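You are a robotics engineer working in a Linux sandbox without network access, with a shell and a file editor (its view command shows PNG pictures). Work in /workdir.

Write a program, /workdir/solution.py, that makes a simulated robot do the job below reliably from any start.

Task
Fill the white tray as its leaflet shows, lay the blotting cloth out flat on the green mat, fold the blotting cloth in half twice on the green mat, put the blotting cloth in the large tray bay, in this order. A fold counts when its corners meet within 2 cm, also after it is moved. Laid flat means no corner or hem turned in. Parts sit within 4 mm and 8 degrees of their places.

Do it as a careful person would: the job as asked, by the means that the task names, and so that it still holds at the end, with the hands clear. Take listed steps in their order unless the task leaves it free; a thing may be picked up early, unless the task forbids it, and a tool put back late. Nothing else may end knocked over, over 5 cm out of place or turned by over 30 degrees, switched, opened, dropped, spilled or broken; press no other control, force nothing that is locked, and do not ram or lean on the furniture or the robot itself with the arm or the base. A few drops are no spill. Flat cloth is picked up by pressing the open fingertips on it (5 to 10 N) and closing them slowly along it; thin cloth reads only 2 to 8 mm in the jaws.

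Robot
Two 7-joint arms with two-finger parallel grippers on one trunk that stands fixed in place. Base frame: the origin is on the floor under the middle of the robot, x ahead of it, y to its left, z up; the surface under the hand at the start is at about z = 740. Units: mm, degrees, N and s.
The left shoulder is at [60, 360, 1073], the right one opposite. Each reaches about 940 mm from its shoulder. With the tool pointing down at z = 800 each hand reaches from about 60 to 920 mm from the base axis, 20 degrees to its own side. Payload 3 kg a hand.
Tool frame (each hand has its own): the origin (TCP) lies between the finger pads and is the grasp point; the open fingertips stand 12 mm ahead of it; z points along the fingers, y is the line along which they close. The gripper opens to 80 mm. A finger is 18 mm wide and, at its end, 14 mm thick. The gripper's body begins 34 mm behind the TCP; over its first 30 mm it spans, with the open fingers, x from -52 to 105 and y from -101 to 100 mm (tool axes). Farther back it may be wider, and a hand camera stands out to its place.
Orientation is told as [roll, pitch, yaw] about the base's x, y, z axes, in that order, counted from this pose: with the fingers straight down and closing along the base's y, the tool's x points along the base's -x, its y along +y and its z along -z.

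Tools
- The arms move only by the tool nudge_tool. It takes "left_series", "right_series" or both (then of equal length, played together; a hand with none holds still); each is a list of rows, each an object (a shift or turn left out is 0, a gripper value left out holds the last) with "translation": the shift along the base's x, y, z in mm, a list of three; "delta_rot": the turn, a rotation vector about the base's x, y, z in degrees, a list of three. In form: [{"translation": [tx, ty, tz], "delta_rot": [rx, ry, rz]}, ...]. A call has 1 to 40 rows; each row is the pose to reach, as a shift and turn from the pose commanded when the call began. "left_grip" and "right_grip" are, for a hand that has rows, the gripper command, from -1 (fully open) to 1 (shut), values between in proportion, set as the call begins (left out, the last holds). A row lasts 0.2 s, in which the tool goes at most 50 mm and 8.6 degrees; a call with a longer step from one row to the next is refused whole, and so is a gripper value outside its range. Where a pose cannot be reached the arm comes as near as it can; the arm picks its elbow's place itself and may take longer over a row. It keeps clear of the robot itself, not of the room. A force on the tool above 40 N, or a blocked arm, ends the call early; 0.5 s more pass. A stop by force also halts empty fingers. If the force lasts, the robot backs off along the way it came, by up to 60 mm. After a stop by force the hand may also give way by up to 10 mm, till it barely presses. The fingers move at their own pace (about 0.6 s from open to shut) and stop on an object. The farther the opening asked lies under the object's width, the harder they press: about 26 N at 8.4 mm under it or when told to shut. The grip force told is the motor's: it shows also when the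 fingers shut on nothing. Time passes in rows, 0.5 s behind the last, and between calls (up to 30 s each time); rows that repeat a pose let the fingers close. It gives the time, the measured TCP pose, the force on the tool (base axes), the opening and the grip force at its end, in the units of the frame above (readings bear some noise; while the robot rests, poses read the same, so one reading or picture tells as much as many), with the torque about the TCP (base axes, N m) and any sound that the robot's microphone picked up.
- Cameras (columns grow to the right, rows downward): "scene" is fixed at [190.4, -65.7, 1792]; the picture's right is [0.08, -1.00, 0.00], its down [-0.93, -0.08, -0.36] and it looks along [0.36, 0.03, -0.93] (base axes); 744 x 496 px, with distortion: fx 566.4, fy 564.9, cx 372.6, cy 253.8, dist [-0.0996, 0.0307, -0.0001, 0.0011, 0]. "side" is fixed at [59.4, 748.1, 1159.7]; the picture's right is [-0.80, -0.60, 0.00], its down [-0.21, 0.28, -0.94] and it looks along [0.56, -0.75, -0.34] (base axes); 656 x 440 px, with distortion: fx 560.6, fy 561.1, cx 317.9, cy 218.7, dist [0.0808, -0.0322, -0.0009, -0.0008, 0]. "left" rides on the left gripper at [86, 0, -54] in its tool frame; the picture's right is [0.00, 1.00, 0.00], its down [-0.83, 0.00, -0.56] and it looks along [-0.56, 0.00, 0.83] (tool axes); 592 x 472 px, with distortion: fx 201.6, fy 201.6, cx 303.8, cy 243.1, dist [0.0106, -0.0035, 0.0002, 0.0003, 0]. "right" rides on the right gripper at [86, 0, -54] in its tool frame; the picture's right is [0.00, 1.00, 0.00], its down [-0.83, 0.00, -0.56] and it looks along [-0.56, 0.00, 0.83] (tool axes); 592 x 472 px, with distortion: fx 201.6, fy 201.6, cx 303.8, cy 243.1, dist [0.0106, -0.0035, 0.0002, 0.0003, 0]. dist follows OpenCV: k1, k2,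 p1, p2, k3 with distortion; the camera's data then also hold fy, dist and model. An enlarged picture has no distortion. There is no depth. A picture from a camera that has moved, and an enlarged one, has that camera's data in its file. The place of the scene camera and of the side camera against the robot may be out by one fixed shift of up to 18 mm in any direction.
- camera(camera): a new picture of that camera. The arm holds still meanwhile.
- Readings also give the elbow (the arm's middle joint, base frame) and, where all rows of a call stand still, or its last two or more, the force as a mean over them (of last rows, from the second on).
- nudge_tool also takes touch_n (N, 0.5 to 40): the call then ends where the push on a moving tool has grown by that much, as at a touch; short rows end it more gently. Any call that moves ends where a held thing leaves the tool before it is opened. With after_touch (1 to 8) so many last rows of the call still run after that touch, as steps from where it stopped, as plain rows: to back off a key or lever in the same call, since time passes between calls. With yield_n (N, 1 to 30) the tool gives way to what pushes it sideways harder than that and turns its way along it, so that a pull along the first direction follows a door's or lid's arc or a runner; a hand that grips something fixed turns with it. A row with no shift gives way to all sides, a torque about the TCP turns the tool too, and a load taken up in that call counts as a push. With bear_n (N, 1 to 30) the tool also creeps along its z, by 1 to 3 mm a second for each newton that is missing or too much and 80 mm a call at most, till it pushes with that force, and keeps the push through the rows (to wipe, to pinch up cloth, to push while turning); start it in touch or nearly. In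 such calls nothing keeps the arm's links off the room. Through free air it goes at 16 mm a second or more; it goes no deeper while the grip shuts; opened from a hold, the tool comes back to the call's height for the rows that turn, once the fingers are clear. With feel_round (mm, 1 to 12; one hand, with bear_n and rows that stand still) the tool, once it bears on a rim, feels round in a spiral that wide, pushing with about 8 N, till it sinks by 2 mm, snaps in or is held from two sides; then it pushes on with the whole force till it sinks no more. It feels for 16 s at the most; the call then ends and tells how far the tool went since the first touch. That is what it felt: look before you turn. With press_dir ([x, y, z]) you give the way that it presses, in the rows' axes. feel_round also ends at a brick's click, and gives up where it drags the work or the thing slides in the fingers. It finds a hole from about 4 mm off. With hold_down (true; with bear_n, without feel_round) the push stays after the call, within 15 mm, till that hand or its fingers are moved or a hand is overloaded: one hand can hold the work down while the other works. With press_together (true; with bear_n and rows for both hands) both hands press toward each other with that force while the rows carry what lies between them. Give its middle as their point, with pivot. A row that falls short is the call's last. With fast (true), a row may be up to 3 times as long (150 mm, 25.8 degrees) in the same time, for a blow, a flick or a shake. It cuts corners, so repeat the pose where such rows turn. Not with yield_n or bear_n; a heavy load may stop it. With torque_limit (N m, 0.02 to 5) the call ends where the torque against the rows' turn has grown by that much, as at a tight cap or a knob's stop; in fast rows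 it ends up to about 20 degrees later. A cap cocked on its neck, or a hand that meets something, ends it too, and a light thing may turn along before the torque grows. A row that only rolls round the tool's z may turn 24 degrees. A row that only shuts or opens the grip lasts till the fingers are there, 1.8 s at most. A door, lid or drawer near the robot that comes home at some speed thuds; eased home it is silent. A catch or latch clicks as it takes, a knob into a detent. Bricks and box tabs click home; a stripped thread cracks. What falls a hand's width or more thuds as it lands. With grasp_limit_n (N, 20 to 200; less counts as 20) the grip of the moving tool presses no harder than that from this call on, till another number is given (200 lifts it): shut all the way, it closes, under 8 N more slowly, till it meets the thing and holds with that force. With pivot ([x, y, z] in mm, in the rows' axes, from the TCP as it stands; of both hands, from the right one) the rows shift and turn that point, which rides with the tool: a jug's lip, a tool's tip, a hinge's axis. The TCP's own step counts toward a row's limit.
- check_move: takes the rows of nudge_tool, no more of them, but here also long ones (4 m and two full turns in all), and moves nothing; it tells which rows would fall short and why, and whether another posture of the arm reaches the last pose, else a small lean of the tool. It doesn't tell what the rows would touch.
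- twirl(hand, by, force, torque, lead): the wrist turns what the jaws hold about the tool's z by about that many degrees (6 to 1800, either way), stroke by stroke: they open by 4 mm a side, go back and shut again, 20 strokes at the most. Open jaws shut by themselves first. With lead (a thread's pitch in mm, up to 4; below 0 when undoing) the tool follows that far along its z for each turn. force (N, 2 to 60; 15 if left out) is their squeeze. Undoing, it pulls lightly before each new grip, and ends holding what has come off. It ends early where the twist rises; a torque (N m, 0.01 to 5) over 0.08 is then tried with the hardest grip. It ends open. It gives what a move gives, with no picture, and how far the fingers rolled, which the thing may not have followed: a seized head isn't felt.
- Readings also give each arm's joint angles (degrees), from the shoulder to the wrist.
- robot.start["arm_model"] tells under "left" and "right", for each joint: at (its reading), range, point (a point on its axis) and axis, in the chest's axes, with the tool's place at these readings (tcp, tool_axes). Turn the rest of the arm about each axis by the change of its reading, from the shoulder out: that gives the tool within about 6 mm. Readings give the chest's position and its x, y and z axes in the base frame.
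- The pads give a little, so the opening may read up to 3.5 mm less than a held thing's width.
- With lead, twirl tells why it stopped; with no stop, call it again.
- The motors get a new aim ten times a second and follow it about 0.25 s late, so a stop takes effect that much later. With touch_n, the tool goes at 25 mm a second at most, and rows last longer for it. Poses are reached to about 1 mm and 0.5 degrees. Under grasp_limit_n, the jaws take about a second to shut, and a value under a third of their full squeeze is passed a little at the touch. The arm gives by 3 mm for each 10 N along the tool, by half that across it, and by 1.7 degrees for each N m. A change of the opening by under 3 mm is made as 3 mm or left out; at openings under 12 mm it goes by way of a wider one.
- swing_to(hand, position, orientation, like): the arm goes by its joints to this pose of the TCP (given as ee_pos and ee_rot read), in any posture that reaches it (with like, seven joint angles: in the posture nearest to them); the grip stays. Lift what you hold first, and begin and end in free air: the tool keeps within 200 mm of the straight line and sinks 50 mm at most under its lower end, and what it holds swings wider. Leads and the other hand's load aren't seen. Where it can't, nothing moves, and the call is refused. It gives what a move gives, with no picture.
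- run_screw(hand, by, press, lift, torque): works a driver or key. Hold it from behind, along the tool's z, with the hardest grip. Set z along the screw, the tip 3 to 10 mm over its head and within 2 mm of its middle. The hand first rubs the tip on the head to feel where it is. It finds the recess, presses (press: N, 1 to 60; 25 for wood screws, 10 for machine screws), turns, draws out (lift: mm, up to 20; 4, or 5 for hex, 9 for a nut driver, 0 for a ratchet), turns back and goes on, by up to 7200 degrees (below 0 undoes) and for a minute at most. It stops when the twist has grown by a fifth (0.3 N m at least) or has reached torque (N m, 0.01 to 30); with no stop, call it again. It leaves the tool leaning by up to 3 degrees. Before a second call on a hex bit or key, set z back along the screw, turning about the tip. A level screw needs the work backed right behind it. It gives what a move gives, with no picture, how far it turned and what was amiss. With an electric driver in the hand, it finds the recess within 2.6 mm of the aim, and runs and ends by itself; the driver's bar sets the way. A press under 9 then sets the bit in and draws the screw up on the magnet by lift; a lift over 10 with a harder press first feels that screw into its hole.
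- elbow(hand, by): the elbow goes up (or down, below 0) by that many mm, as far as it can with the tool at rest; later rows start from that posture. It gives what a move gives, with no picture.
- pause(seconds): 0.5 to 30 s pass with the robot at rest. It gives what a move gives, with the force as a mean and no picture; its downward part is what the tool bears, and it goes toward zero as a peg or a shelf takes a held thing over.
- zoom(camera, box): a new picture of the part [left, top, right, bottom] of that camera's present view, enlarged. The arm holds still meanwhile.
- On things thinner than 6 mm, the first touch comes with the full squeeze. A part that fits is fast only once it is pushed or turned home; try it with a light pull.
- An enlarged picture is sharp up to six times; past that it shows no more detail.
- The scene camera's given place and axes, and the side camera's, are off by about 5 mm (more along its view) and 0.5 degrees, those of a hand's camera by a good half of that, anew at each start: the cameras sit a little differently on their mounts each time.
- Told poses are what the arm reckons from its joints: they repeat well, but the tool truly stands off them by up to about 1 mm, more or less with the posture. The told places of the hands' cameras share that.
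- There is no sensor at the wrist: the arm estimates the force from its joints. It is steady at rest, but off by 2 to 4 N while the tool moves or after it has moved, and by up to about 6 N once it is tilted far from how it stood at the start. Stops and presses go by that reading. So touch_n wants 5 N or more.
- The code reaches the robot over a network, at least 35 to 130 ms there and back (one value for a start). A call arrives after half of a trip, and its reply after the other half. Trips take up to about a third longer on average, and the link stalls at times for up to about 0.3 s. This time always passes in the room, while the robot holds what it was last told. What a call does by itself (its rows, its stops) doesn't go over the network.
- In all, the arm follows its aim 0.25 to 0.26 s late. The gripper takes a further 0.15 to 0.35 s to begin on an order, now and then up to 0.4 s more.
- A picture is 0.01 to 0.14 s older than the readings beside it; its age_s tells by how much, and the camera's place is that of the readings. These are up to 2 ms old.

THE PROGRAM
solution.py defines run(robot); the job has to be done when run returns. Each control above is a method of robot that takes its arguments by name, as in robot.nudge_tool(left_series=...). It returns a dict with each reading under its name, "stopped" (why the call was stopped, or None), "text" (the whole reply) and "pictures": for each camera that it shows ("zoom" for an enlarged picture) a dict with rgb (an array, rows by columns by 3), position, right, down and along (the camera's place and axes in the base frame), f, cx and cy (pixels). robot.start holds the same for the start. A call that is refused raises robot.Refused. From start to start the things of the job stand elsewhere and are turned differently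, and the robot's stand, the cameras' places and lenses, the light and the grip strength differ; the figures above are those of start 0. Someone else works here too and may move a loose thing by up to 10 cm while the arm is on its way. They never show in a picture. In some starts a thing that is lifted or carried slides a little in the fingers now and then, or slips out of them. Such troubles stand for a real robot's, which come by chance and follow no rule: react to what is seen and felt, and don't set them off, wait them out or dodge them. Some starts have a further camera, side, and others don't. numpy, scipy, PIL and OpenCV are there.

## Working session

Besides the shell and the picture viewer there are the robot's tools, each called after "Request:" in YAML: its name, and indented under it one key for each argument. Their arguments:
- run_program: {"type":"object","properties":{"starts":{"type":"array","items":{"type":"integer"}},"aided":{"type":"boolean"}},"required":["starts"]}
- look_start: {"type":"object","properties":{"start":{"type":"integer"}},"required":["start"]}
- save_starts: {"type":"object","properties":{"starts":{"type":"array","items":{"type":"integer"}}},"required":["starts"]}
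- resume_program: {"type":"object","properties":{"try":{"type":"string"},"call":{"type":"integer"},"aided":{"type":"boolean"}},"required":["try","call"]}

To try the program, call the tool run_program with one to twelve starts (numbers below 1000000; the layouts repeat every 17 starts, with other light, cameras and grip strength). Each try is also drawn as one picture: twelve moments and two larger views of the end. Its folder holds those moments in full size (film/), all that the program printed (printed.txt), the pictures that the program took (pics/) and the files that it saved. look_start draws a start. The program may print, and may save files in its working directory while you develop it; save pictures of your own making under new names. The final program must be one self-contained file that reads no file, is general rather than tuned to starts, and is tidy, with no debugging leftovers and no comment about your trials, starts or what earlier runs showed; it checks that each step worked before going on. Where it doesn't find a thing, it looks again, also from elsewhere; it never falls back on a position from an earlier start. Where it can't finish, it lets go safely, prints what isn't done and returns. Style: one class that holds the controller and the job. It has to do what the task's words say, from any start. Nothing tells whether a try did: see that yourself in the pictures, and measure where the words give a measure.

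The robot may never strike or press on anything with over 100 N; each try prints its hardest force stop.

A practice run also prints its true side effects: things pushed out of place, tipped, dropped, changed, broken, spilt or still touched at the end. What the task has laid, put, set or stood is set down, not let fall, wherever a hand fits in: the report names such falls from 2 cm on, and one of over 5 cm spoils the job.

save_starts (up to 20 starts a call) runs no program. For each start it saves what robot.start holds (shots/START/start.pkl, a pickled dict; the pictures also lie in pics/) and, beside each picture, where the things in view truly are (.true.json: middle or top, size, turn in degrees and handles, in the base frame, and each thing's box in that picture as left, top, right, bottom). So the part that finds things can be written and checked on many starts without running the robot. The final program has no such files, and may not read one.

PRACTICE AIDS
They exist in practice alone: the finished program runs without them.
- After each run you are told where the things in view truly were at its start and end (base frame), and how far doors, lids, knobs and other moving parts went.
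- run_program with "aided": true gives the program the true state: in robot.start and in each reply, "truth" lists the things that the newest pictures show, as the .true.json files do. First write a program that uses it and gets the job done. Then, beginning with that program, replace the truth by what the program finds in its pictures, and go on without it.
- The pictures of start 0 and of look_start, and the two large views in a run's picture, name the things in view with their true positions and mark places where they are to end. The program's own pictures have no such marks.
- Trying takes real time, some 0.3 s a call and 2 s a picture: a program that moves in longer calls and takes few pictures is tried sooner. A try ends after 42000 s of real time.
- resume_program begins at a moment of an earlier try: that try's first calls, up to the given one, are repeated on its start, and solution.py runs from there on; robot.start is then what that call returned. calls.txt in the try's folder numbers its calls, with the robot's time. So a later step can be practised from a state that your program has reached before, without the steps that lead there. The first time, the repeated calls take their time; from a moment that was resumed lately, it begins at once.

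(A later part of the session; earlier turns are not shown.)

```bash
cd /workdir; cat dev/p5_cloth.py
```

```text
    # ---------------------------------------------------------------- holding cloth

    def tips(self, hand, point, yaw, opening=0.0, lean=(0.0, 0.0)):
        """The pose that puts the fingertips at a point, leaning outward if the reach demands it."""
        rot = self.leaned(hand, point + UP * TIP, yaw, lean, spare=8.0)[1]
        tcp = point - TIP * rot[:, 2]
        return tcp + UP * (point[2] - lowest((tcp, rot), opening)[0]), rot

    def level_tips(self, hand, point, yaw, opening):
        """As tips, but with both fingertips at one height: the hand leans only across its jaws."""
        for pitch in sorted(range(-30, 31, 2), key=abs):
            rot = tool_rot(yaw, pitch * toward(yaw)[:2])
            tcp = point - TIP * rot[:, 2]
            pose = tcp + UP * (point[2] - lowest((tcp, rot), opening)[0]), rot
            if self.spare_reach(hand, pose) > 4:
                break
        return pose

    def press(self, poses, depth):
        """Lower hands to their poses and by that depth beyond, so slowly at the end that they don't knock."""
        heights = np.linspace(8, -depth, int((8 + depth) / 2.5) + 2)
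        paths = {h: self.route(h, [(point + UP * 10, rot)], 8) + [(point + UP * z, rot) for z in heights]
                 for h, (point, rot) in poses.items()}
        if not self.play(paths) and any(self.pose(h)[0][2] > point[2] + 4 for h, (point, _) in poses.items()):
            raise Unfinished("something stopped the hands on their way down")

    def slide(self, goals, step, opening=None):
        """Move fingertips that bear on the mat. They may jar, which ends a call, so go on from there."""
        if not any(self.move(goals, step, opening=opening) for _ in range(4)):
            raise Unfinished("the fingertips did not slide")

    def reach_cloth(self, poses, opening):
        """Bring open fingertips over their poses and see that the cloth is still there; returns the hands' views."""
        for hand, (point, rot) in poses.items():
            if not self.travel({hand: (point + UP * 24, rot)}, opening=opening):
                raise Unfinished("the hands did not get to the cloth")
        views = {hand: self.look(hand) for hand in poses}
        for view in views.values():
            self.check_cloth(view)
        return views

    def shut_on_cloth(self, hands):
        self.at_cloth = list(hands)
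        self.grip(hands, 0)
        self.grip(hands, 0)
        if not self.holds_cloth(hands):
            raise Unfinished("the cloth was not caught")

    def line_grasp(self, right, left, inset=0.0):
        """Poses for both hands near the ends of a line across the cloth, or by that inset beside it."""
        along = unit(left - right)
        inward = np.cross(UP, along) * inset
        return {"right": self.level_tips("right", right + inward + along * PINCH_SIDE, heading(along), PINCH),
                "left": self.level_tips("left", left + inward - along * PINCH_SIDE, heading(-along), PINCH)}

    def pinch(self, poses):
        """Pinch one layer of cloth with both hands."""
        self.press(poses, 3.5)
        self.shut_on_cloth(HANDS)

    def holds_cloth(self, hands):
        return all(self.width(hand) > 0.8 for hand in hands)

    def carry_cloth(self, steps):
        """Lead the hands through poses, step by step, and check that they still hold the cloth."""
        hands = list(steps[0])
        for _ in range(3):
            self.play({h: [step[h] for step in steps] for h in hands})
            if not self.holds_cloth(hands):
                raise Unfinished("the cloth left the fingers")
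            gaps = [max(norm(self.pose(h)[0] - step[h][0]) for h in hands) for step in steps]
            if gaps[-1] < 8:
                return
            steps = steps[int(np.argmin(gaps)):]
            self.raise_elbows(hands)
        raise Unfinished("the arms could not follow the cloth's way")

    def trailing(self, hand, point, yaw, opening=0.0, lean=(0.0, 0.0)):
        """As tips, but near the arm's own base the hand leans so that its wrist stays farther out."""
        out = (point - self.shoulder[hand])[:2]
        return self.tips(hand, point, yaw, opening, lean - unit(out) * np.clip(0.15 * (440 - norm(out)), 0, 34))

    def pair(self, middle, angle, span, lean=(0.0, 0.0), opening=0.0):
        """Both hands on a level line of that heading, the left one ahead, their cameras outward."""
        half = toward(angle) * span / 2
        return {"left": self.trailing("left", middle + half, angle + 180, opening),
                "right": self.trailing("right", middle - half, angle, opening, lean)}

    @staticmethod
    def laying_way(hang, drag, last):
        """Way (ahead, up) of the fingertips that lays down cloth hanging from them, its far end at 0.

        The end touches down earlier and is dragged to its place, which keeps its hem from turning in.
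        """
        count = int((hang + drag) / 10)
        way = [(-drag - 20, hang + 48), (-drag - 16, hang + 34), (-drag - 9, hang + 21)]
        return way + [((hang + 4) * k - drag * (1 - k) ** 2, last + (hang + 12 - last) * (1 - k))
                      for k in np.arange(count + 1) / count]

    # ---------------------------------------------------------------- laying the cloth out

    def cloth_place(self):
        """Middle of the flat cloth on the mat: at easy reach, and as far left as the tray allows."""
        mat = self.things["mat"]
        tray = local(mat, carry(self.things["tray"], SOLIDS["tray"]))
        left = np.clip(tray[:, 1].min() - 32, CLOTH + 8 - MAT_SIZE[1] / 2, MAT_SIZE[1] / 2 - 15)
        room = (MAT_SIZE[0] - CLOTH) / 2 - 14
        return carry(mat, [np.clip(485 - mat[0][0], -room, room - 24), left - CLOTH / 2, 0])

    def shortfall(self, edge, ahead, span):
        """By how much the hands must stop short of a line on the mat, so that the left one clears the tray."""
        points = carry(self.things["tray"], FULL_TRAY)
        for short in (0, 30, 50, 70):
            pose = self.pair(edge - ahead * short, heading(ahead) + 90, span)["left"]
            if clearance(pose, PINCH, points) > 5 and lowest(pose, PINCH)[1] > BENCH + 18:
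                break
        return short

    def lay_out(self, right, left):
        """Lift the cloth by the edge between two corners and lay it on the mat, away from the robot."""
        angle = heading(left - right)
        poses = self.line_grasp(right, left, PINCH / 2 + HEM)
        self.reach_cloth(poses, PINCH)
        self.pinch(poses)
        hang, span = CLOTH - PINCH - HEM, CLOTH - 2 * PINCH_SIDE + 2
        held = {h: at_height(carry(self.aim[h], [0, 0, TIP]), BENCH + 6) for h in HANDS}
        first_span, forward = norm(held["left"] - held["right"]), max(0.0, 510 - held["right"][0])
        lean, steps = np.array([5, 18]) * (angle < 45), []
        for k in ease(np.arange(1, 25) / 24):
            turned, width = angle + (90 - angle) * k, first_span + (span - first_span) * min(1, 3 * k)
            middle = held["right"] + toward(turned) * width / 2 + [forward * k, 0, (hang + 85) * k]
            steps.append(self.pair(middle, turned, width, lean * min(1, 6 * k, 2 - 2 * k)))
        self.carry_cloth(steps)
        self.raise_elbows()
        ahead, beside = self.things["mat"][1].T[:2]
        square, touch = heading(beside), self.cloth_place() - ahead * CLOTH / 2
        short = self.shortfall(touch + ahead * (hang + 4), ahead, span)
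        touch = touch - ahead * short
        way = [touch + ahead * s + UP * z for s, z in self.laying_way(hang, min(100.0, touch[0] - 290), 11)]
        over = at_height(way[0], middle[2])
        self.carry_cloth([self.pair(middle + (over - middle) * [k ** 2, k, k], 90 + (square - 90) * k, span)
                          for k in ease(np.arange(1, 25) / 24)])
        self.raise_elbows()
        self.carry_cloth([self.pair(point, square, span) for point in [(over + way[0]) / 2] + way])
        edge = touch + ahead * hang
        for opening in (0, 14, 28, 42):
            self.move(self.pair(edge - ahead * opening / 2 - UP * 2, square, span, opening=opening), 3.5, opening=opening)
        self.shift(HANDS, UP * 30, 10)
        self.park(["left"])
        for side, pull in ((1, 46), (-1, 28)):
            self.draw_hem(edge - ahead * 9 + beside * side * span / 2, ahead * pull + beside * side * 3, square, 0)

    def draw_hem(self, spot, by, yaw, opening):
        """Draw the cloth along with the right hand's fingertips on its hem."""
        self.travel({"right": self.tips("right", spot + UP * 28, yaw)}, BENCH + 60, opening=opening)
        self.press({"right": self.tips("right", spot, yaw)}, 2)
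        self.slide({"right": self.tips("right", spot + by - UP * 2, yaw)}, 5)
        self.shift(["right"], UP * 50, 15)

    def draw_onto_mat(self):
        """Draw the laid cloth by the hem opposite to where it overhangs, until it lies on the mat."""
        centre, axes = self.things["mat"]
        ways = np.vstack([axes.T[:2], -axes.T[:2]])
        for _ in range(4):
            outline = self.see_cloth(self.cloth_place())
            lacks = ways @ (centre - outline).T - np.tile(MAT_SIZE, 2)[:, None] / 2 + [[6], [1], [1], [1]]
            worst = lacks.max(axis=1).argmax()
            if lacks[worst].max() <= 0:
                return
            way, across, middle = ways[worst], np.cross(UP, ways[worst]), np.mean(self.corners(outline), axis=0)
            aside = np.clip(np.average((outline - middle) @ across, weights=lacks[worst].clip(0)), -60, 60)
            right, left = (self.edge_point(middle + across * (aside + s), way) - way * 10 for s in (-47, 47))
            by = way * (lacks[worst].max() + (19 if worst == 0 else 10))
            self.draw_hem((left + right) / 2, by, heading(left - right) - 90, 80)

    # ---------------------------------------------------------------- folding

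    @staticmethod
    def end_grasp(edge, along, tilt=END_TILT):
        """The pose that takes both layers at a strip's end: one finger on them, one on the mat beyond."""
        return edge + along * (END_PINCH / 2 - 4) + UP * TIP, tool_rot(heading(along) + 90, along[:2] * tilt)

    def strip_place(self, middle, beside):
        """Where the middle of the strip's open edge is to lie, so that a hand fits at its left end."""
        mat, ahead, points = self.things["mat"], np.cross(beside, UP), self.obstacles()
        nearest = max(410.0, mat[0][0] - MAT_SIZE[0] / 2 + 55)

        def cost(place):
            left, right = place + beside * (CLOTH / 2 + 4), place - beside * (CLOTH / 2 + 4)
            gap = min(beyond_tray(self.things["tray"], line(left, left + ahead * CLOTH / 2)[:, :3]).min() - 3,
                      clearance(self.end_grasp(left + ahead * CLOTH / 2 * END_SHARE, -beside), END_PINCH, points))
            over = -MAT_SIZE[1] / 2 - local(mat, right)[1]
            return (5 * max(0, 6 - gap) + max(0, over + 25) * 0.3 + max(0, over + 8)
                    + 0.05 * abs((place - middle) @ beside) + 0.08 * abs(place[0] - nearest - 10))

        return min((middle + ahead * (x - middle[0]) + beside * y
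                    for x in nearest + np.arange(-20, 51, 10) for y in range(-40, 31, 2)), key=cost)

    def fold_across(self):
        """First fold: both hands lift the cloth's middle line and lay it down away from the robot."""
        near_left, near_right, far_right, far_left = self.corners(self.cloth)
        left, right = (near_left + far_left) / 2, (near_right + far_right) / 2
        angle = heading(left - right)
        left, right = self.edge_point(left, toward(angle)), self.edge_point(right, -toward(angle))
        view = self.reach_cloth(self.line_grasp(right, left), PINCH)["right"]
        for corner, outward in ((near_right, toward(angle + 90)), (far_right, toward(angle - 90))):
            right = right + outward * edge_shift(view, corner + toward(angle) * 12, outward) / 2
        self.pinch(self.line_grasp(right, left))
        middle, span = (left + right) / 2, norm(left - right) - 2 * PINCH_SIDE
        hang, (ahead, beside) = (CLOTH - PINCH) / 2, self.things["mat"][1].T[:2]
        place, square = self.strip_place(middle, beside), heading(beside)
        way = [place + ahead * s + UP * z for s, z in self.laying_way(hang, 20, 9) + [(hang + 10, 6)]]
        rise = way[0] - middle
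        self.carry_cloth([self.pair(middle + rise * [k ** 3, k ** 3, k] + UP * 6 * (1 - k),
                                    angle + (square - angle) * k ** 3, span) for k in ease(np.arange(1, 15) / 14)]
                         + [self.pair(point, square, span) for point in way])
        self.grip(HANDS, 24, 3)
        self.move({h: [(self.aim[h][0] + ahead * s + UP * z, self.aim[h][1]) for s, z in ((18, 8), (30, 45))]
                   for h in HANDS}, 12)

    def load(self, hand):
        """Force and torque on a hand at rest."""
        self.play({hand: [self.aim[hand]] * 3})
        return np.r_[self.state[hand + "_wrist_force"], self.state[hand + "_ft_torque"]]

    def take_end(self, hand, edge, along):
        """Take both layers at the strip's end: the finger on the mat pushes them against the other."""
        tilt = END_TILT
        self.reach_cloth({hand: self.end_grasp(edge, along)}, END_PINCH)
        for _ in range(4):
            point, rot = self.end_grasp(edge, along, tilt)
            self.move({hand: [(point + UP * 12, rot), (point + UP * 5, rot)]}, 6)
            free = self.load(hand)
            self.move({hand: (point - UP * 5, rot)}, 2.5)
            load = self.load(hand) - free
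            lever = 1000 * np.cross(along, UP) @ load[3:] / max(load[2], 8.0)
            if -18 < lever < 15:
                break
            tilt = np.clip(tilt + 0.015 * (lever + 2), 0.5, 2.4)
        self.play({hand: [(point - UP * 5 + along * (END_PINCH / 2 - 2) * k, rot) for k in (0.1, 0.45, 0.8, 1, 1, 1)]},
                  0, grasp_limit_n=40)
        self.shut_on_cloth([hand])

    def pinning(self, hand, pin, along, opening=0.0):
        """The pose in which one fingertip stays on a point while the other, a little raised, moves off along."""
        yaw = min(heading(along) + np.array([90, -90]), key=lambda yaw: abs(self.roll(hand, pin, yaw)))
        rot = tool_rot(yaw, along[:2] * 4)
        return pin - TIP * rot[:, 2] + rot[:, 1] * np.sign(rot[:, 1] @ along) * opening / 2, rot

    def spread_jaws(self, hand, pin, along, widest):
        """Hold the cloth down with one finger while the other smooths it out."""
        self.press({hand: self.pinning(hand, pin, along)}, 0)
        for opening in range(16, widest + 1, 16):
            self.move({hand: self.pinning(hand, pin, along, opening)}, 4, opening=opening)
        self.shift([hand], UP * 50, 12)

    def fold_over(self):
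        """Second fold: the right hand turns the strip's left end over like a page, onto its right end."""
        near_left, near_right, far_right, far_left = self.corners(self.cloth)
        along = unit(near_right + far_right - near_left - far_left)

        def ends(share):
            return (self.edge_point(near_left + (far_left - near_left) * share, -along),
                    self.edge_point(near_right + (far_right - near_right) * share, along))

        left, right = ends(END_SHARE)
        start, stop = END_PINCH - 6, norm(right - left) - END_PINCH - 6
        radius = (stop - END_PINCH + 4) / 2 - 6
        way = [(start + 3, 14), (start + 18, 30), (start + 50, 62), (stop - radius - 20, radius - 4)]
        way += [(stop - radius * (1 - np.sin(a)), max(12, radius * np.cos(a))) for a in np.radians(range(0, 91, 15))]
        self.take_end("right", left, along)
        course = unit(right - left + np.cross(along, UP))
        goals = [self.tips("right", left + course * s + UP * z, heading(along) + 90) for s, z in way]
        self.carry_cloth([{"right": pose} for pose in self.route("right", goals, 10)])
        self.spread_jaws("right", left + course * stop + UP * 1.5, along, 64)
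        for share in (0.68, 0.28):
            pin = ends(share)[1] - along * (END_PINCH + 44) + UP * 0.5
            self.move({"right": self.pinning("right", pin + UP * 50, along)}, 20, opening=0)
            self.spread_jaws("right", pin, along, 80)

    # ---------------------------------------------------------------- putting the cloth away

    def way_into_bay(self, hand, yaw):
        """The heading at which to lay the packet in the bay, and the bay's middle."""
        tray, parts = self.things["tray"], self.obstacles("tray")
        bay = carry(tray, [*BAY, TRAY_FLOOR])

        def cost(angle):
            end = bay - toward(angle) * (PACKET_HALF - CORNER_DEPTH)
            pose, pin = self.tips(hand, end + UP * 6, angle), self.pinning(hand, end, toward(angle))
            return (abs(wrap(angle - yaw)) + 10 * max(0, abs(self.roll(hand, end, angle)) - 130)
                    + 30 * norm(yaw_and_lean(pose[1])[1])
                    + 50 * max(0, 8 - min(clearance(pose, 64, parts), clearance(pin, 64, parts))))

        return min(heading(tray[1][:, 0]) + np.array([45, 135, 225, 315]), key=cost), bay

    def take_corner(self, hand):
        """Lift the packet by its open corner, where all four layers end; returns the way it points."""
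        _, corner, _, opposite = self.corners(self.cloth)
        inward = unit(opposite - corner)
        yaw, lean = heading(inward), inward[:2] * CORNER_PITCH
        view = self.reach_cloth({hand: self.tips(hand, corner + inward * CORNER_DEPTH, yaw, 80, lean)}, 80)[hand]
        spot, sides = corner + inward * CORNER_DEPTH, (toward(yaw - 45), toward(yaw + 45))
        for side, across in (sides, sides[::-1]):
            spot = spot - across * edge_shift(view, corner + side * 16, -across)
        point, rot = self.tips(hand, spot, yaw, 80, lean)
        self.press({hand: (point, rot)}, 0.8)
        for opening in (64, 48, 32, 16):
            self.slide({hand: (point - UP * 0.8, rot)}, 3, opening)
        self.shut_on_cloth([hand])
        way = [spot + inward * 80 * k * k + UP * (4 + (PACKET_HANG + 75) * k) for k in ease(np.arange(1, 17) / 16)]
        self.carry_cloth([{hand: self.tips(hand, point, yaw, 0, lean)} for point in way])
        return yaw

    def lay_packet(self, hand, angle, place):
        """Lay the hanging packet down with its middle at a place; then pin the held corner and smooth inward."""
        inward, lean = toward(angle), toward(angle)[:2] * CORNER_PITCH
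        end = place - inward * (PACKET_HALF - CORNER_DEPTH)
        way = [end + inward * (PACKET_HANG + 4 - s) + UP * z for s, z in self.laying_way(PACKET_HANG, 30, 6)]
        self.carry_cloth([{hand: self.tips(hand, point, angle, 0, lean)} for point in [way[0] + UP * 15] + way])
        self.grip([hand], 64, 4)
        self.shift([hand], UP * 45, 15)
        self.grip([hand], 0)
        pin = end - inward * 10 + UP * 1.5
        self.move({hand: self.pinning(hand, pin - inward * 12 + UP * 48, inward)}, 20)
        self.move({hand: [self.pinning(hand, pin - inward * s + UP * z, inward) for s, z in ((12, 22), (3, 10))]}, 5)
        self.spread_jaws(hand, pin, inward, 64)

    def put_away(self):
        """Carry the packet to the bay and lay it there."""
        hand = "right"
        yaw = self.take_corner(hand)
        for _ in range(3):
            angle, bay = self.way_into_bay(hand, yaw)
            point = at_height(bay + toward(angle) * (PACKET_HALF + 58), BENCH + PACKET_HANG + 79)
            over = self.tips(hand, point, angle, 0, toward(angle)[:2] * CORNER_PITCH)
            way = self.between(hand, self.aim[hand], over, ease(np.arange(1, 21) / 20))
            self.carry_cloth([{hand: pose} for pose in way])
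            if self.still_there(self.look(hand), "tray"):
                break
        self.lay_packet(hand, *self.way_into_bay(hand, angle))
```

```bash
cd /workdir; cat dev/p0_head.py dev/p2_motion.py dev/p7_main.py
```

```text
"""Fill the build-up tray, lay the blotting cloth flat, fold it twice and put it in the tray."""
from contextlib import suppress
from functools import partial
from itertools import product

import cv2
import numpy as np
from scipy.optimize import least_squares
from scipy.spatial.transform import Rotation

# Units: mm, degrees, N. A pose is a pair (position, rotation matrix) in the base frame.
HANDS = ("left", "right")
UP = np.array([0.0, 0.0, 1.0])
DOWN = np.diag([-1.0, 1.0, -1.0])   # tool axes with the fingers straight down
BENCH = 740.0                       # height of the bench top
TIP = 12.3                          # fingertips ahead of the TCP

# Arm: wrist centre behind and beside the TCP, its reach, and the middle of the hand's roll range.
WRIST_BACK, WRIST_SIDE, WRIST_REACH = 207.0, 88.0, 712.0
ROLL_MIDDLE = {"left": -45.0, "right": 45.0}
ROLL_SPAN = 150.0
PARK = {"left": (290.0, 600.0, 1060.0), "right": (290.0, -660.0, 1060.0)}

# Cloth: its side, the jaws' opening for a pinch, and how far from a side edge the pinch is made.
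CLOTH, PINCH, PINCH_SIDE = 270.0, 38.0, 14.0
HEM = 5.0                           # cloth left outside the jaws when an edge is pinched
END_PINCH = 34.0                    # opening for taking two layers at a strip's end
END_TILT = 1.5                      # tilt that sets one finger on them and the other on the mat
END_SHARE = 0.62                    # where that is done, from the strip's open edge to its crease
CORNER_DEPTH = 26.0                 # how far from its open corner the folded cloth is taken
CORNER_PITCH = -12.0                # lean of the hand there, so that the fingertips slide on their edges
PACKET_HALF = 95.0                  # half the folded cloth's diagonal
PACKET_HANG = 170.0                 # how far it then hangs down
CLOTH_STEPS = ["lay the cloth out flat", "fold it once", "fold it a second time", "put it in the bay"]


class Unfinished(Exception):
    """A step could not be done."""


def other(hand):
    return HANDS[hand == "left"]


def unit(v):
    v = np.asarray(v, float)
    return v / np.linalg.norm(v)


def norm(v):
    return float(np.linalg.norm(v))


def turn(vector):
    """Rotation matrix of a rotation vector in degrees."""
    return Rotation.from_rotvec(np.radians(vector)).as_matrix()


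def turn_vector(rot):
    return np.degrees(Rotation.from_matrix(rot).as_rotvec())


def wrap(angle, period=360.0):
    return (angle + period / 2) % period - period / 2


def heading(v):
    return float(np.degrees(np.arctan2(v[1], v[0])))


def toward(angle):
    return np.array([np.cos(np.radians(angle)), np.sin(np.radians(angle)), 0.0])


def at_height(point, z):
    return np.array([point[0], point[1], z], float)


def ease(t):
    return t * t * (3 - 2 * t)


def tool_rot(yaw, lean=(0.0, 0.0)):
    """Tool axes for a yaw and a lean (degrees by which the fingers point toward +x and +y)."""
    return turn([lean[1], -lean[0], 0.0]) @ turn(UP * yaw) @ DOWN


def yaw_and_lean(rot):
    """Inverse of tool_rot."""
    z = rot[:, 2]
    side = max(np.hypot(z[0], z[1]), 1e-9)
    lean = z[:2] / side * np.degrees(np.arctan2(side, -z[2]))
    return heading(-(turn([lean[1], -lean[0], 0.0]).T @ rot)[:, 0]), lean


    # ---------------------------------------------------------------- moving the arms

    def pose(self, hand):
        """The measured pose of a hand."""
        rot = Rotation.from_euler("xyz", self.state[hand + "_ee_rot"], degrees=True).as_matrix()
        return np.array(self.state[hand + "_ee_pos"], float), rot @ DOWN

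    def width(self, hand):
        return float(self.state[hand + "_width"])

    def roll(self, hand, point, yaw):
        """How far a yaw lies from the middle of the wrist's range at that point."""
        return wrap(yaw - heading(point - self.shoulder[hand]) - ROLL_MIDDLE[hand])

    def spare_reach(self, hand, pose):
        """How much farther the arm could stretch at that pose."""
        z = pose[1][:, 2]
        arm = pose[0] - WRIST_BACK * z - self.shoulder[hand]
        along = arm @ z
        return WRIST_REACH - np.hypot(along, norm(arm - along * z) - WRIST_SIDE)

    def reaches(self, hand, pose):
        return (self.spare_reach(hand, pose) > 0
                and abs(self.roll(hand, pose[0], yaw_and_lean(pose[1])[0])) < ROLL_SPAN)

    def leaned(self, hand, point, yaw, lean=(0.0, 0.0), spare=4.0):
        """The pose at that point, leaning outward by no more than the arm's reach demands."""
        out = unit((point - self.shoulder[hand])[:2])
        for extra in np.arange(0.0, 45.0, 0.5):
            pose = point, tool_rot(yaw, np.asarray(lean) + extra * out)
            if self.spare_reach(hand, pose) > spare:
                break
        return pose

    def between(self, hand, a, b, shares):
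        """Poses from a to b, the wrist rolling the way that its range allows."""
        (yaw_a, lean_a), (yaw_b, lean_b) = yaw_and_lean(a[1]), yaw_and_lean(b[1])
        swing = heading(b[0] - self.shoulder[hand]) - heading(a[0] - self.shoulder[hand])
        by = self.roll(hand, b[0], yaw_b) - self.roll(hand, a[0], yaw_a) + swing
        if abs(wrap(by)) < 15:
            by = wrap(by)
        return [(a[0] + s * (b[0] - a[0]), tool_rot(yaw_a + s * by, lean_a + s * (lean_b - lean_a)))
                for s in shares]

    def row_count(self, hand, a, b, step):
        probe = [a] + self.between(hand, a, b, np.arange(1, 9) / 8)
        angle = sum(norm(turn_vector(q[1] @ p[1].T)) for p, q in zip(probe, probe[1:]))
        return int(max(1, np.ceil(norm(b[0] - a[0]) / step), np.ceil(angle / 7.8)))

    def route(self, hand, goals, step):
        """Rows that lead from the commanded pose through the goals."""
        path = [self.aim[hand]]
        for goal in goals:
            count = self.row_count(hand, path[-1], goal, step)
            path += self.between(hand, path[-1], goal, np.arange(1, count + 1) / count)
        return path[1:]

    def rows(self, hand, path):
        point, rot = self.aim[hand]
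        return [{"translation": (p - point).tolist(), "delta_rot": turn_vector(r @ rot.T).tolist()}
                for p, r in path]

    def play(self, paths, opening=None, **options):
        """Run the hands through their paths together. Returns False if they did not get to the end."""
        count = max(len(path) for path in paths.values())
        paths = {h: [self.aim[h]] + path + path[-1:] * (count - len(path)) for h, path in paths.items()}
        fine = {h: [] for h in paths}
        for i in range(count):
            pieces = max(self.row_count(h, p[i], p[i + 1], 49.0) for h, p in paths.items())
            for h, p in paths.items():
                fine[h] += self.between(h, p[i], p[i + 1], np.arange(1, pieces + 1) / pieces)
        if opening is not None:
            options.update({h + "_grip": float(np.clip(1 - opening / 40, -1, 1)) for h in paths})
        total = len(next(iter(fine.values())))
        size = int(np.ceil(total / np.ceil(total / 40)))
        for first in range(0, total, size):
            part = {h: path[first:first + size] for h, path in fine.items()}
            series = {h + "_series": self.rows(h, path) for h, path in part.items()}
            self.state = self.robot.nudge_tool(**series, **options)
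            stopped = self.state["stopped"] is not None
            stopped |= any(norm(self.pose(h)[0] - path[-1][0]) > 14 for h, path in part.items())
            stopped |= "out of reach" in self.state["text"]
            for h, path in part.items():
                self.aim[h] = self.pose(h) if stopped else path[-1]
            if stopped:
                return False
        return True

    def move(self, goals, step=45.0, **options):
        """Move hands straight to a pose, or through a list of poses."""
        paths = {h: self.route(h, g if isinstance(g, list) else [g], step) for h, g in goals.items()}
        return self.play(paths, **options)

    def shift(self, hands, by, step=45.0, **options):
        return self.move({h: (self.aim[h][0] + by, self.aim[h][1]) for h in hands}, step, **options)

    def grip(self, hands, opening, rows=1):
        """Open the jaws to a width, or shut them (0), standing still."""
        self.play({h: [self.aim[h]] * rows for h in hands}, opening, grasp_limit_n=40)

    def travel(self, goals, height=BENCH + 170, **options):
        """Go up, across and down to the goals."""
        routes = {}
        for hand, goal in goals.items():
            point, rot = self.aim[hand]
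            routes[hand] = [goal]
            if goal[0][2] < height:
                routes[hand].insert(0, (at_height(goal[0], height), goal[1]))
            if point[2] < height:
                routes[hand].insert(0, (at_height(point, height), rot))
        return self.move(routes, 48.0, **options)

    def park(self, hands=HANDS):
        """Take hands out of the scene camera's view of the bench."""
        goals = {}
        for hand in hands:
            point = np.array(PARK[hand])
            if norm(self.aim[hand][0] - point) > 20:
                yaw = heading(point - self.shoulder[hand]) + ROLL_MIDDLE[hand]
                now = self.roll(hand, self.aim[hand][0], yaw_and_lean(self.aim[hand][1])[0])
                goals[hand] = point, tool_rot(yaw + np.clip(now, -70, 70))
        if goals and not self.travel(goals):
            for hand, goal in goals.items():
                self.raise_elbows([hand])
                self.travel({hand: goal})
        for hand in hands:
            self.untwist(hand)

    def untwist(self, hand):
        """Swing an arm whose shoulder has twisted back to its plain posture, the tool ending where it is."""
        point, rot = self.pose(hand)
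        if abs(self.state[hand + "_joint angles"][2]) > 25 and point[2] > BENCH + 250:
            sign, bearing = (-1 if hand == "left" else 1), heading(point - self.shoulder[hand])
            roll = self.roll(hand, point, yaw_and_lean(rot)[0]) + ROLL_MIDDLE[hand]
            with suppress(self.robot.Refused):
                self.state = self.robot.swing_to(
                    hand=hand, position=self.state[hand + "_ee_pos"], orientation=self.state[hand + "_ee_rot"],
                    like=[sign * bearing, -35, 0, 155, 0, 60, -sign * roll])
                self.aim[hand] = self.pose(hand)

    def raise_elbows(self, hands=HANDS):
        """Bring elbows that have drifted sideways back up, the tools at rest."""
        for hand in hands:
            point, rot = self.pose(hand)
            side = unit(np.cross(UP, point - WRIST_BACK * rot[:, 2] - self.shoulder[hand]))
            if abs((self.state[hand + "_elbow"] - self.shoulder[hand]) @ side) > 110:
                self.state = self.robot.elbow(hand=hand, by=300)


    # ---------------------------------------------------------------- the job

    def __init__(self, robot):
        self.robot, self.state = robot, robot.start
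        self.aim = {hand: self.pose(hand) for hand in HANDS}
        self.shoulder = {"left": np.array([60.0, 360.0, 1073.0]), "right": np.array([60.0, -360.0, 1073.0])}
        self.errors = {camera: np.zeros(6) for camera in ("scene", *HANDS)}
        self.white, self.things, self.scene, self.filled = {}, {}, [], []
        self.overview, self.tray_home, self.cloth, self.rest_shifted = None, None, None, False
        self.at_cloth, self.stage = [], 0
        self.troubles = (Unfinished, robot.Refused)

    def let_go(self):
        """Set down on the mat what cloth the hands still hold, and take them away."""
        self.aim = {hand: self.pose(hand) for hand in HANDS}
        hands = [hand for hand in self.at_cloth if 0.8 < self.width(hand) < 20]
        self.at_cloth = []
        if hands:
            middle = np.mean([self.aim[hand][0] for hand in hands], axis=0)
            if middle[2] > BENCH + 80:
                self.shift(hands, at_height(self.cloth_place(), middle[2]) - middle - [60, 0, 0], 15)
            height = middle[2] - BENCH - TIP - 12
            self.shift(hands, [height / 2, 0, -height], 10)
            self.grip(hands, 50, 3)
        self.park()

    def attempt(self, step, *arguments):
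        """Try a step; where it goes wrong, say so and let go."""
        try:
            return step(*arguments)
        except self.troubles as trouble:
            print(f"Trying again: {trouble}.")
            self.let_go()
            return None

    def cloth_stage(self):
        """What the cloth's outline shows: 1 flat, 2 folded once, 3 folded twice, 4 in the bay, 0 none of these."""
        corners = np.array(self.corners(self.cloth))
        sides = np.linalg.norm(corners - np.roll(corners, -1, axis=0), axis=1)
        if (np.abs(local(self.things["tray"], self.cloth)[:, :2] - BAY) < np.divide(BAY_SIZE, 2) + 5).all():
            return 4
        if (np.abs(local(self.things["mat"], self.cloth)[:, :2]) > np.divide(MAT_SIZE, 2) + 5).any():
            return 0
        if area(self.cloth) > 0.975 * CLOTH ** 2 and all(corner_angle(self.cloth, c) < 125 for c in corners):
            return 1
        if (np.abs(sides - [CLOTH, CLOTH / 2] * 2) < 16).all():
            return 2
        return 3 if (np.abs(sides - CLOTH / 2) < 24).all() else 0

    def cloth_edge(self):
        """The corners to lift the cloth by: those of its right edge, or of its far one once it is on the mat."""
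        _, near_right, far_right, far_left = self.corners(self.cloth)
        return (near_right, far_right) if local(self.things["mat"], near_right)[1] > 60 else (far_right, far_left)

    def spread_cloth(self):
        if self.make_room():
            self.fill_tray(3.6)
            self.see_cloth()
        self.lay_out(*self.cloth_edge())
        self.draw_onto_mat()

    def stow_cloth(self):
        """Lay the cloth out, fold it twice and put it away, choosing each step by how the cloth lies."""
        steps = self.spread_cloth, self.fold_across, self.fold_over, self.put_away
        self.see_cloth()
        for _ in range(8):
            self.attempt(steps[self.stage])
            self.see_cloth(carry(self.things["tray"], [*BAY, 0]) if self.stage == 3 else self.cloth_place())
            seen = self.cloth_stage()
            self.stage = seen if seen <= self.stage + 1 else 0
            if self.stage == len(steps):
                return
        raise Unfinished("the cloth did not lie as it should")

    def run(self):
        try:
            self.calibrate()
            self.survey("tray", "leaflet", "rest", *PLACES)
            self.see_cloth()
            self.attempt(self.make_room)
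            self.fill_tray()
            self.stow_cloth()
            self.fill_tray(3.6)
        except self.troubles as trouble:
            with suppress(*self.troubles):
                self.let_go()
            left = [f"put the {part} in the tray" for part in PLACES if part not in self.filled]
            print(f"Stopped: {trouble}. Not done: {', '.join(left + CLOTH_STEPS[self.stage:])}.")
        else:
            print("Done: the tray is filled and the folded cloth lies in its large bay.")
```

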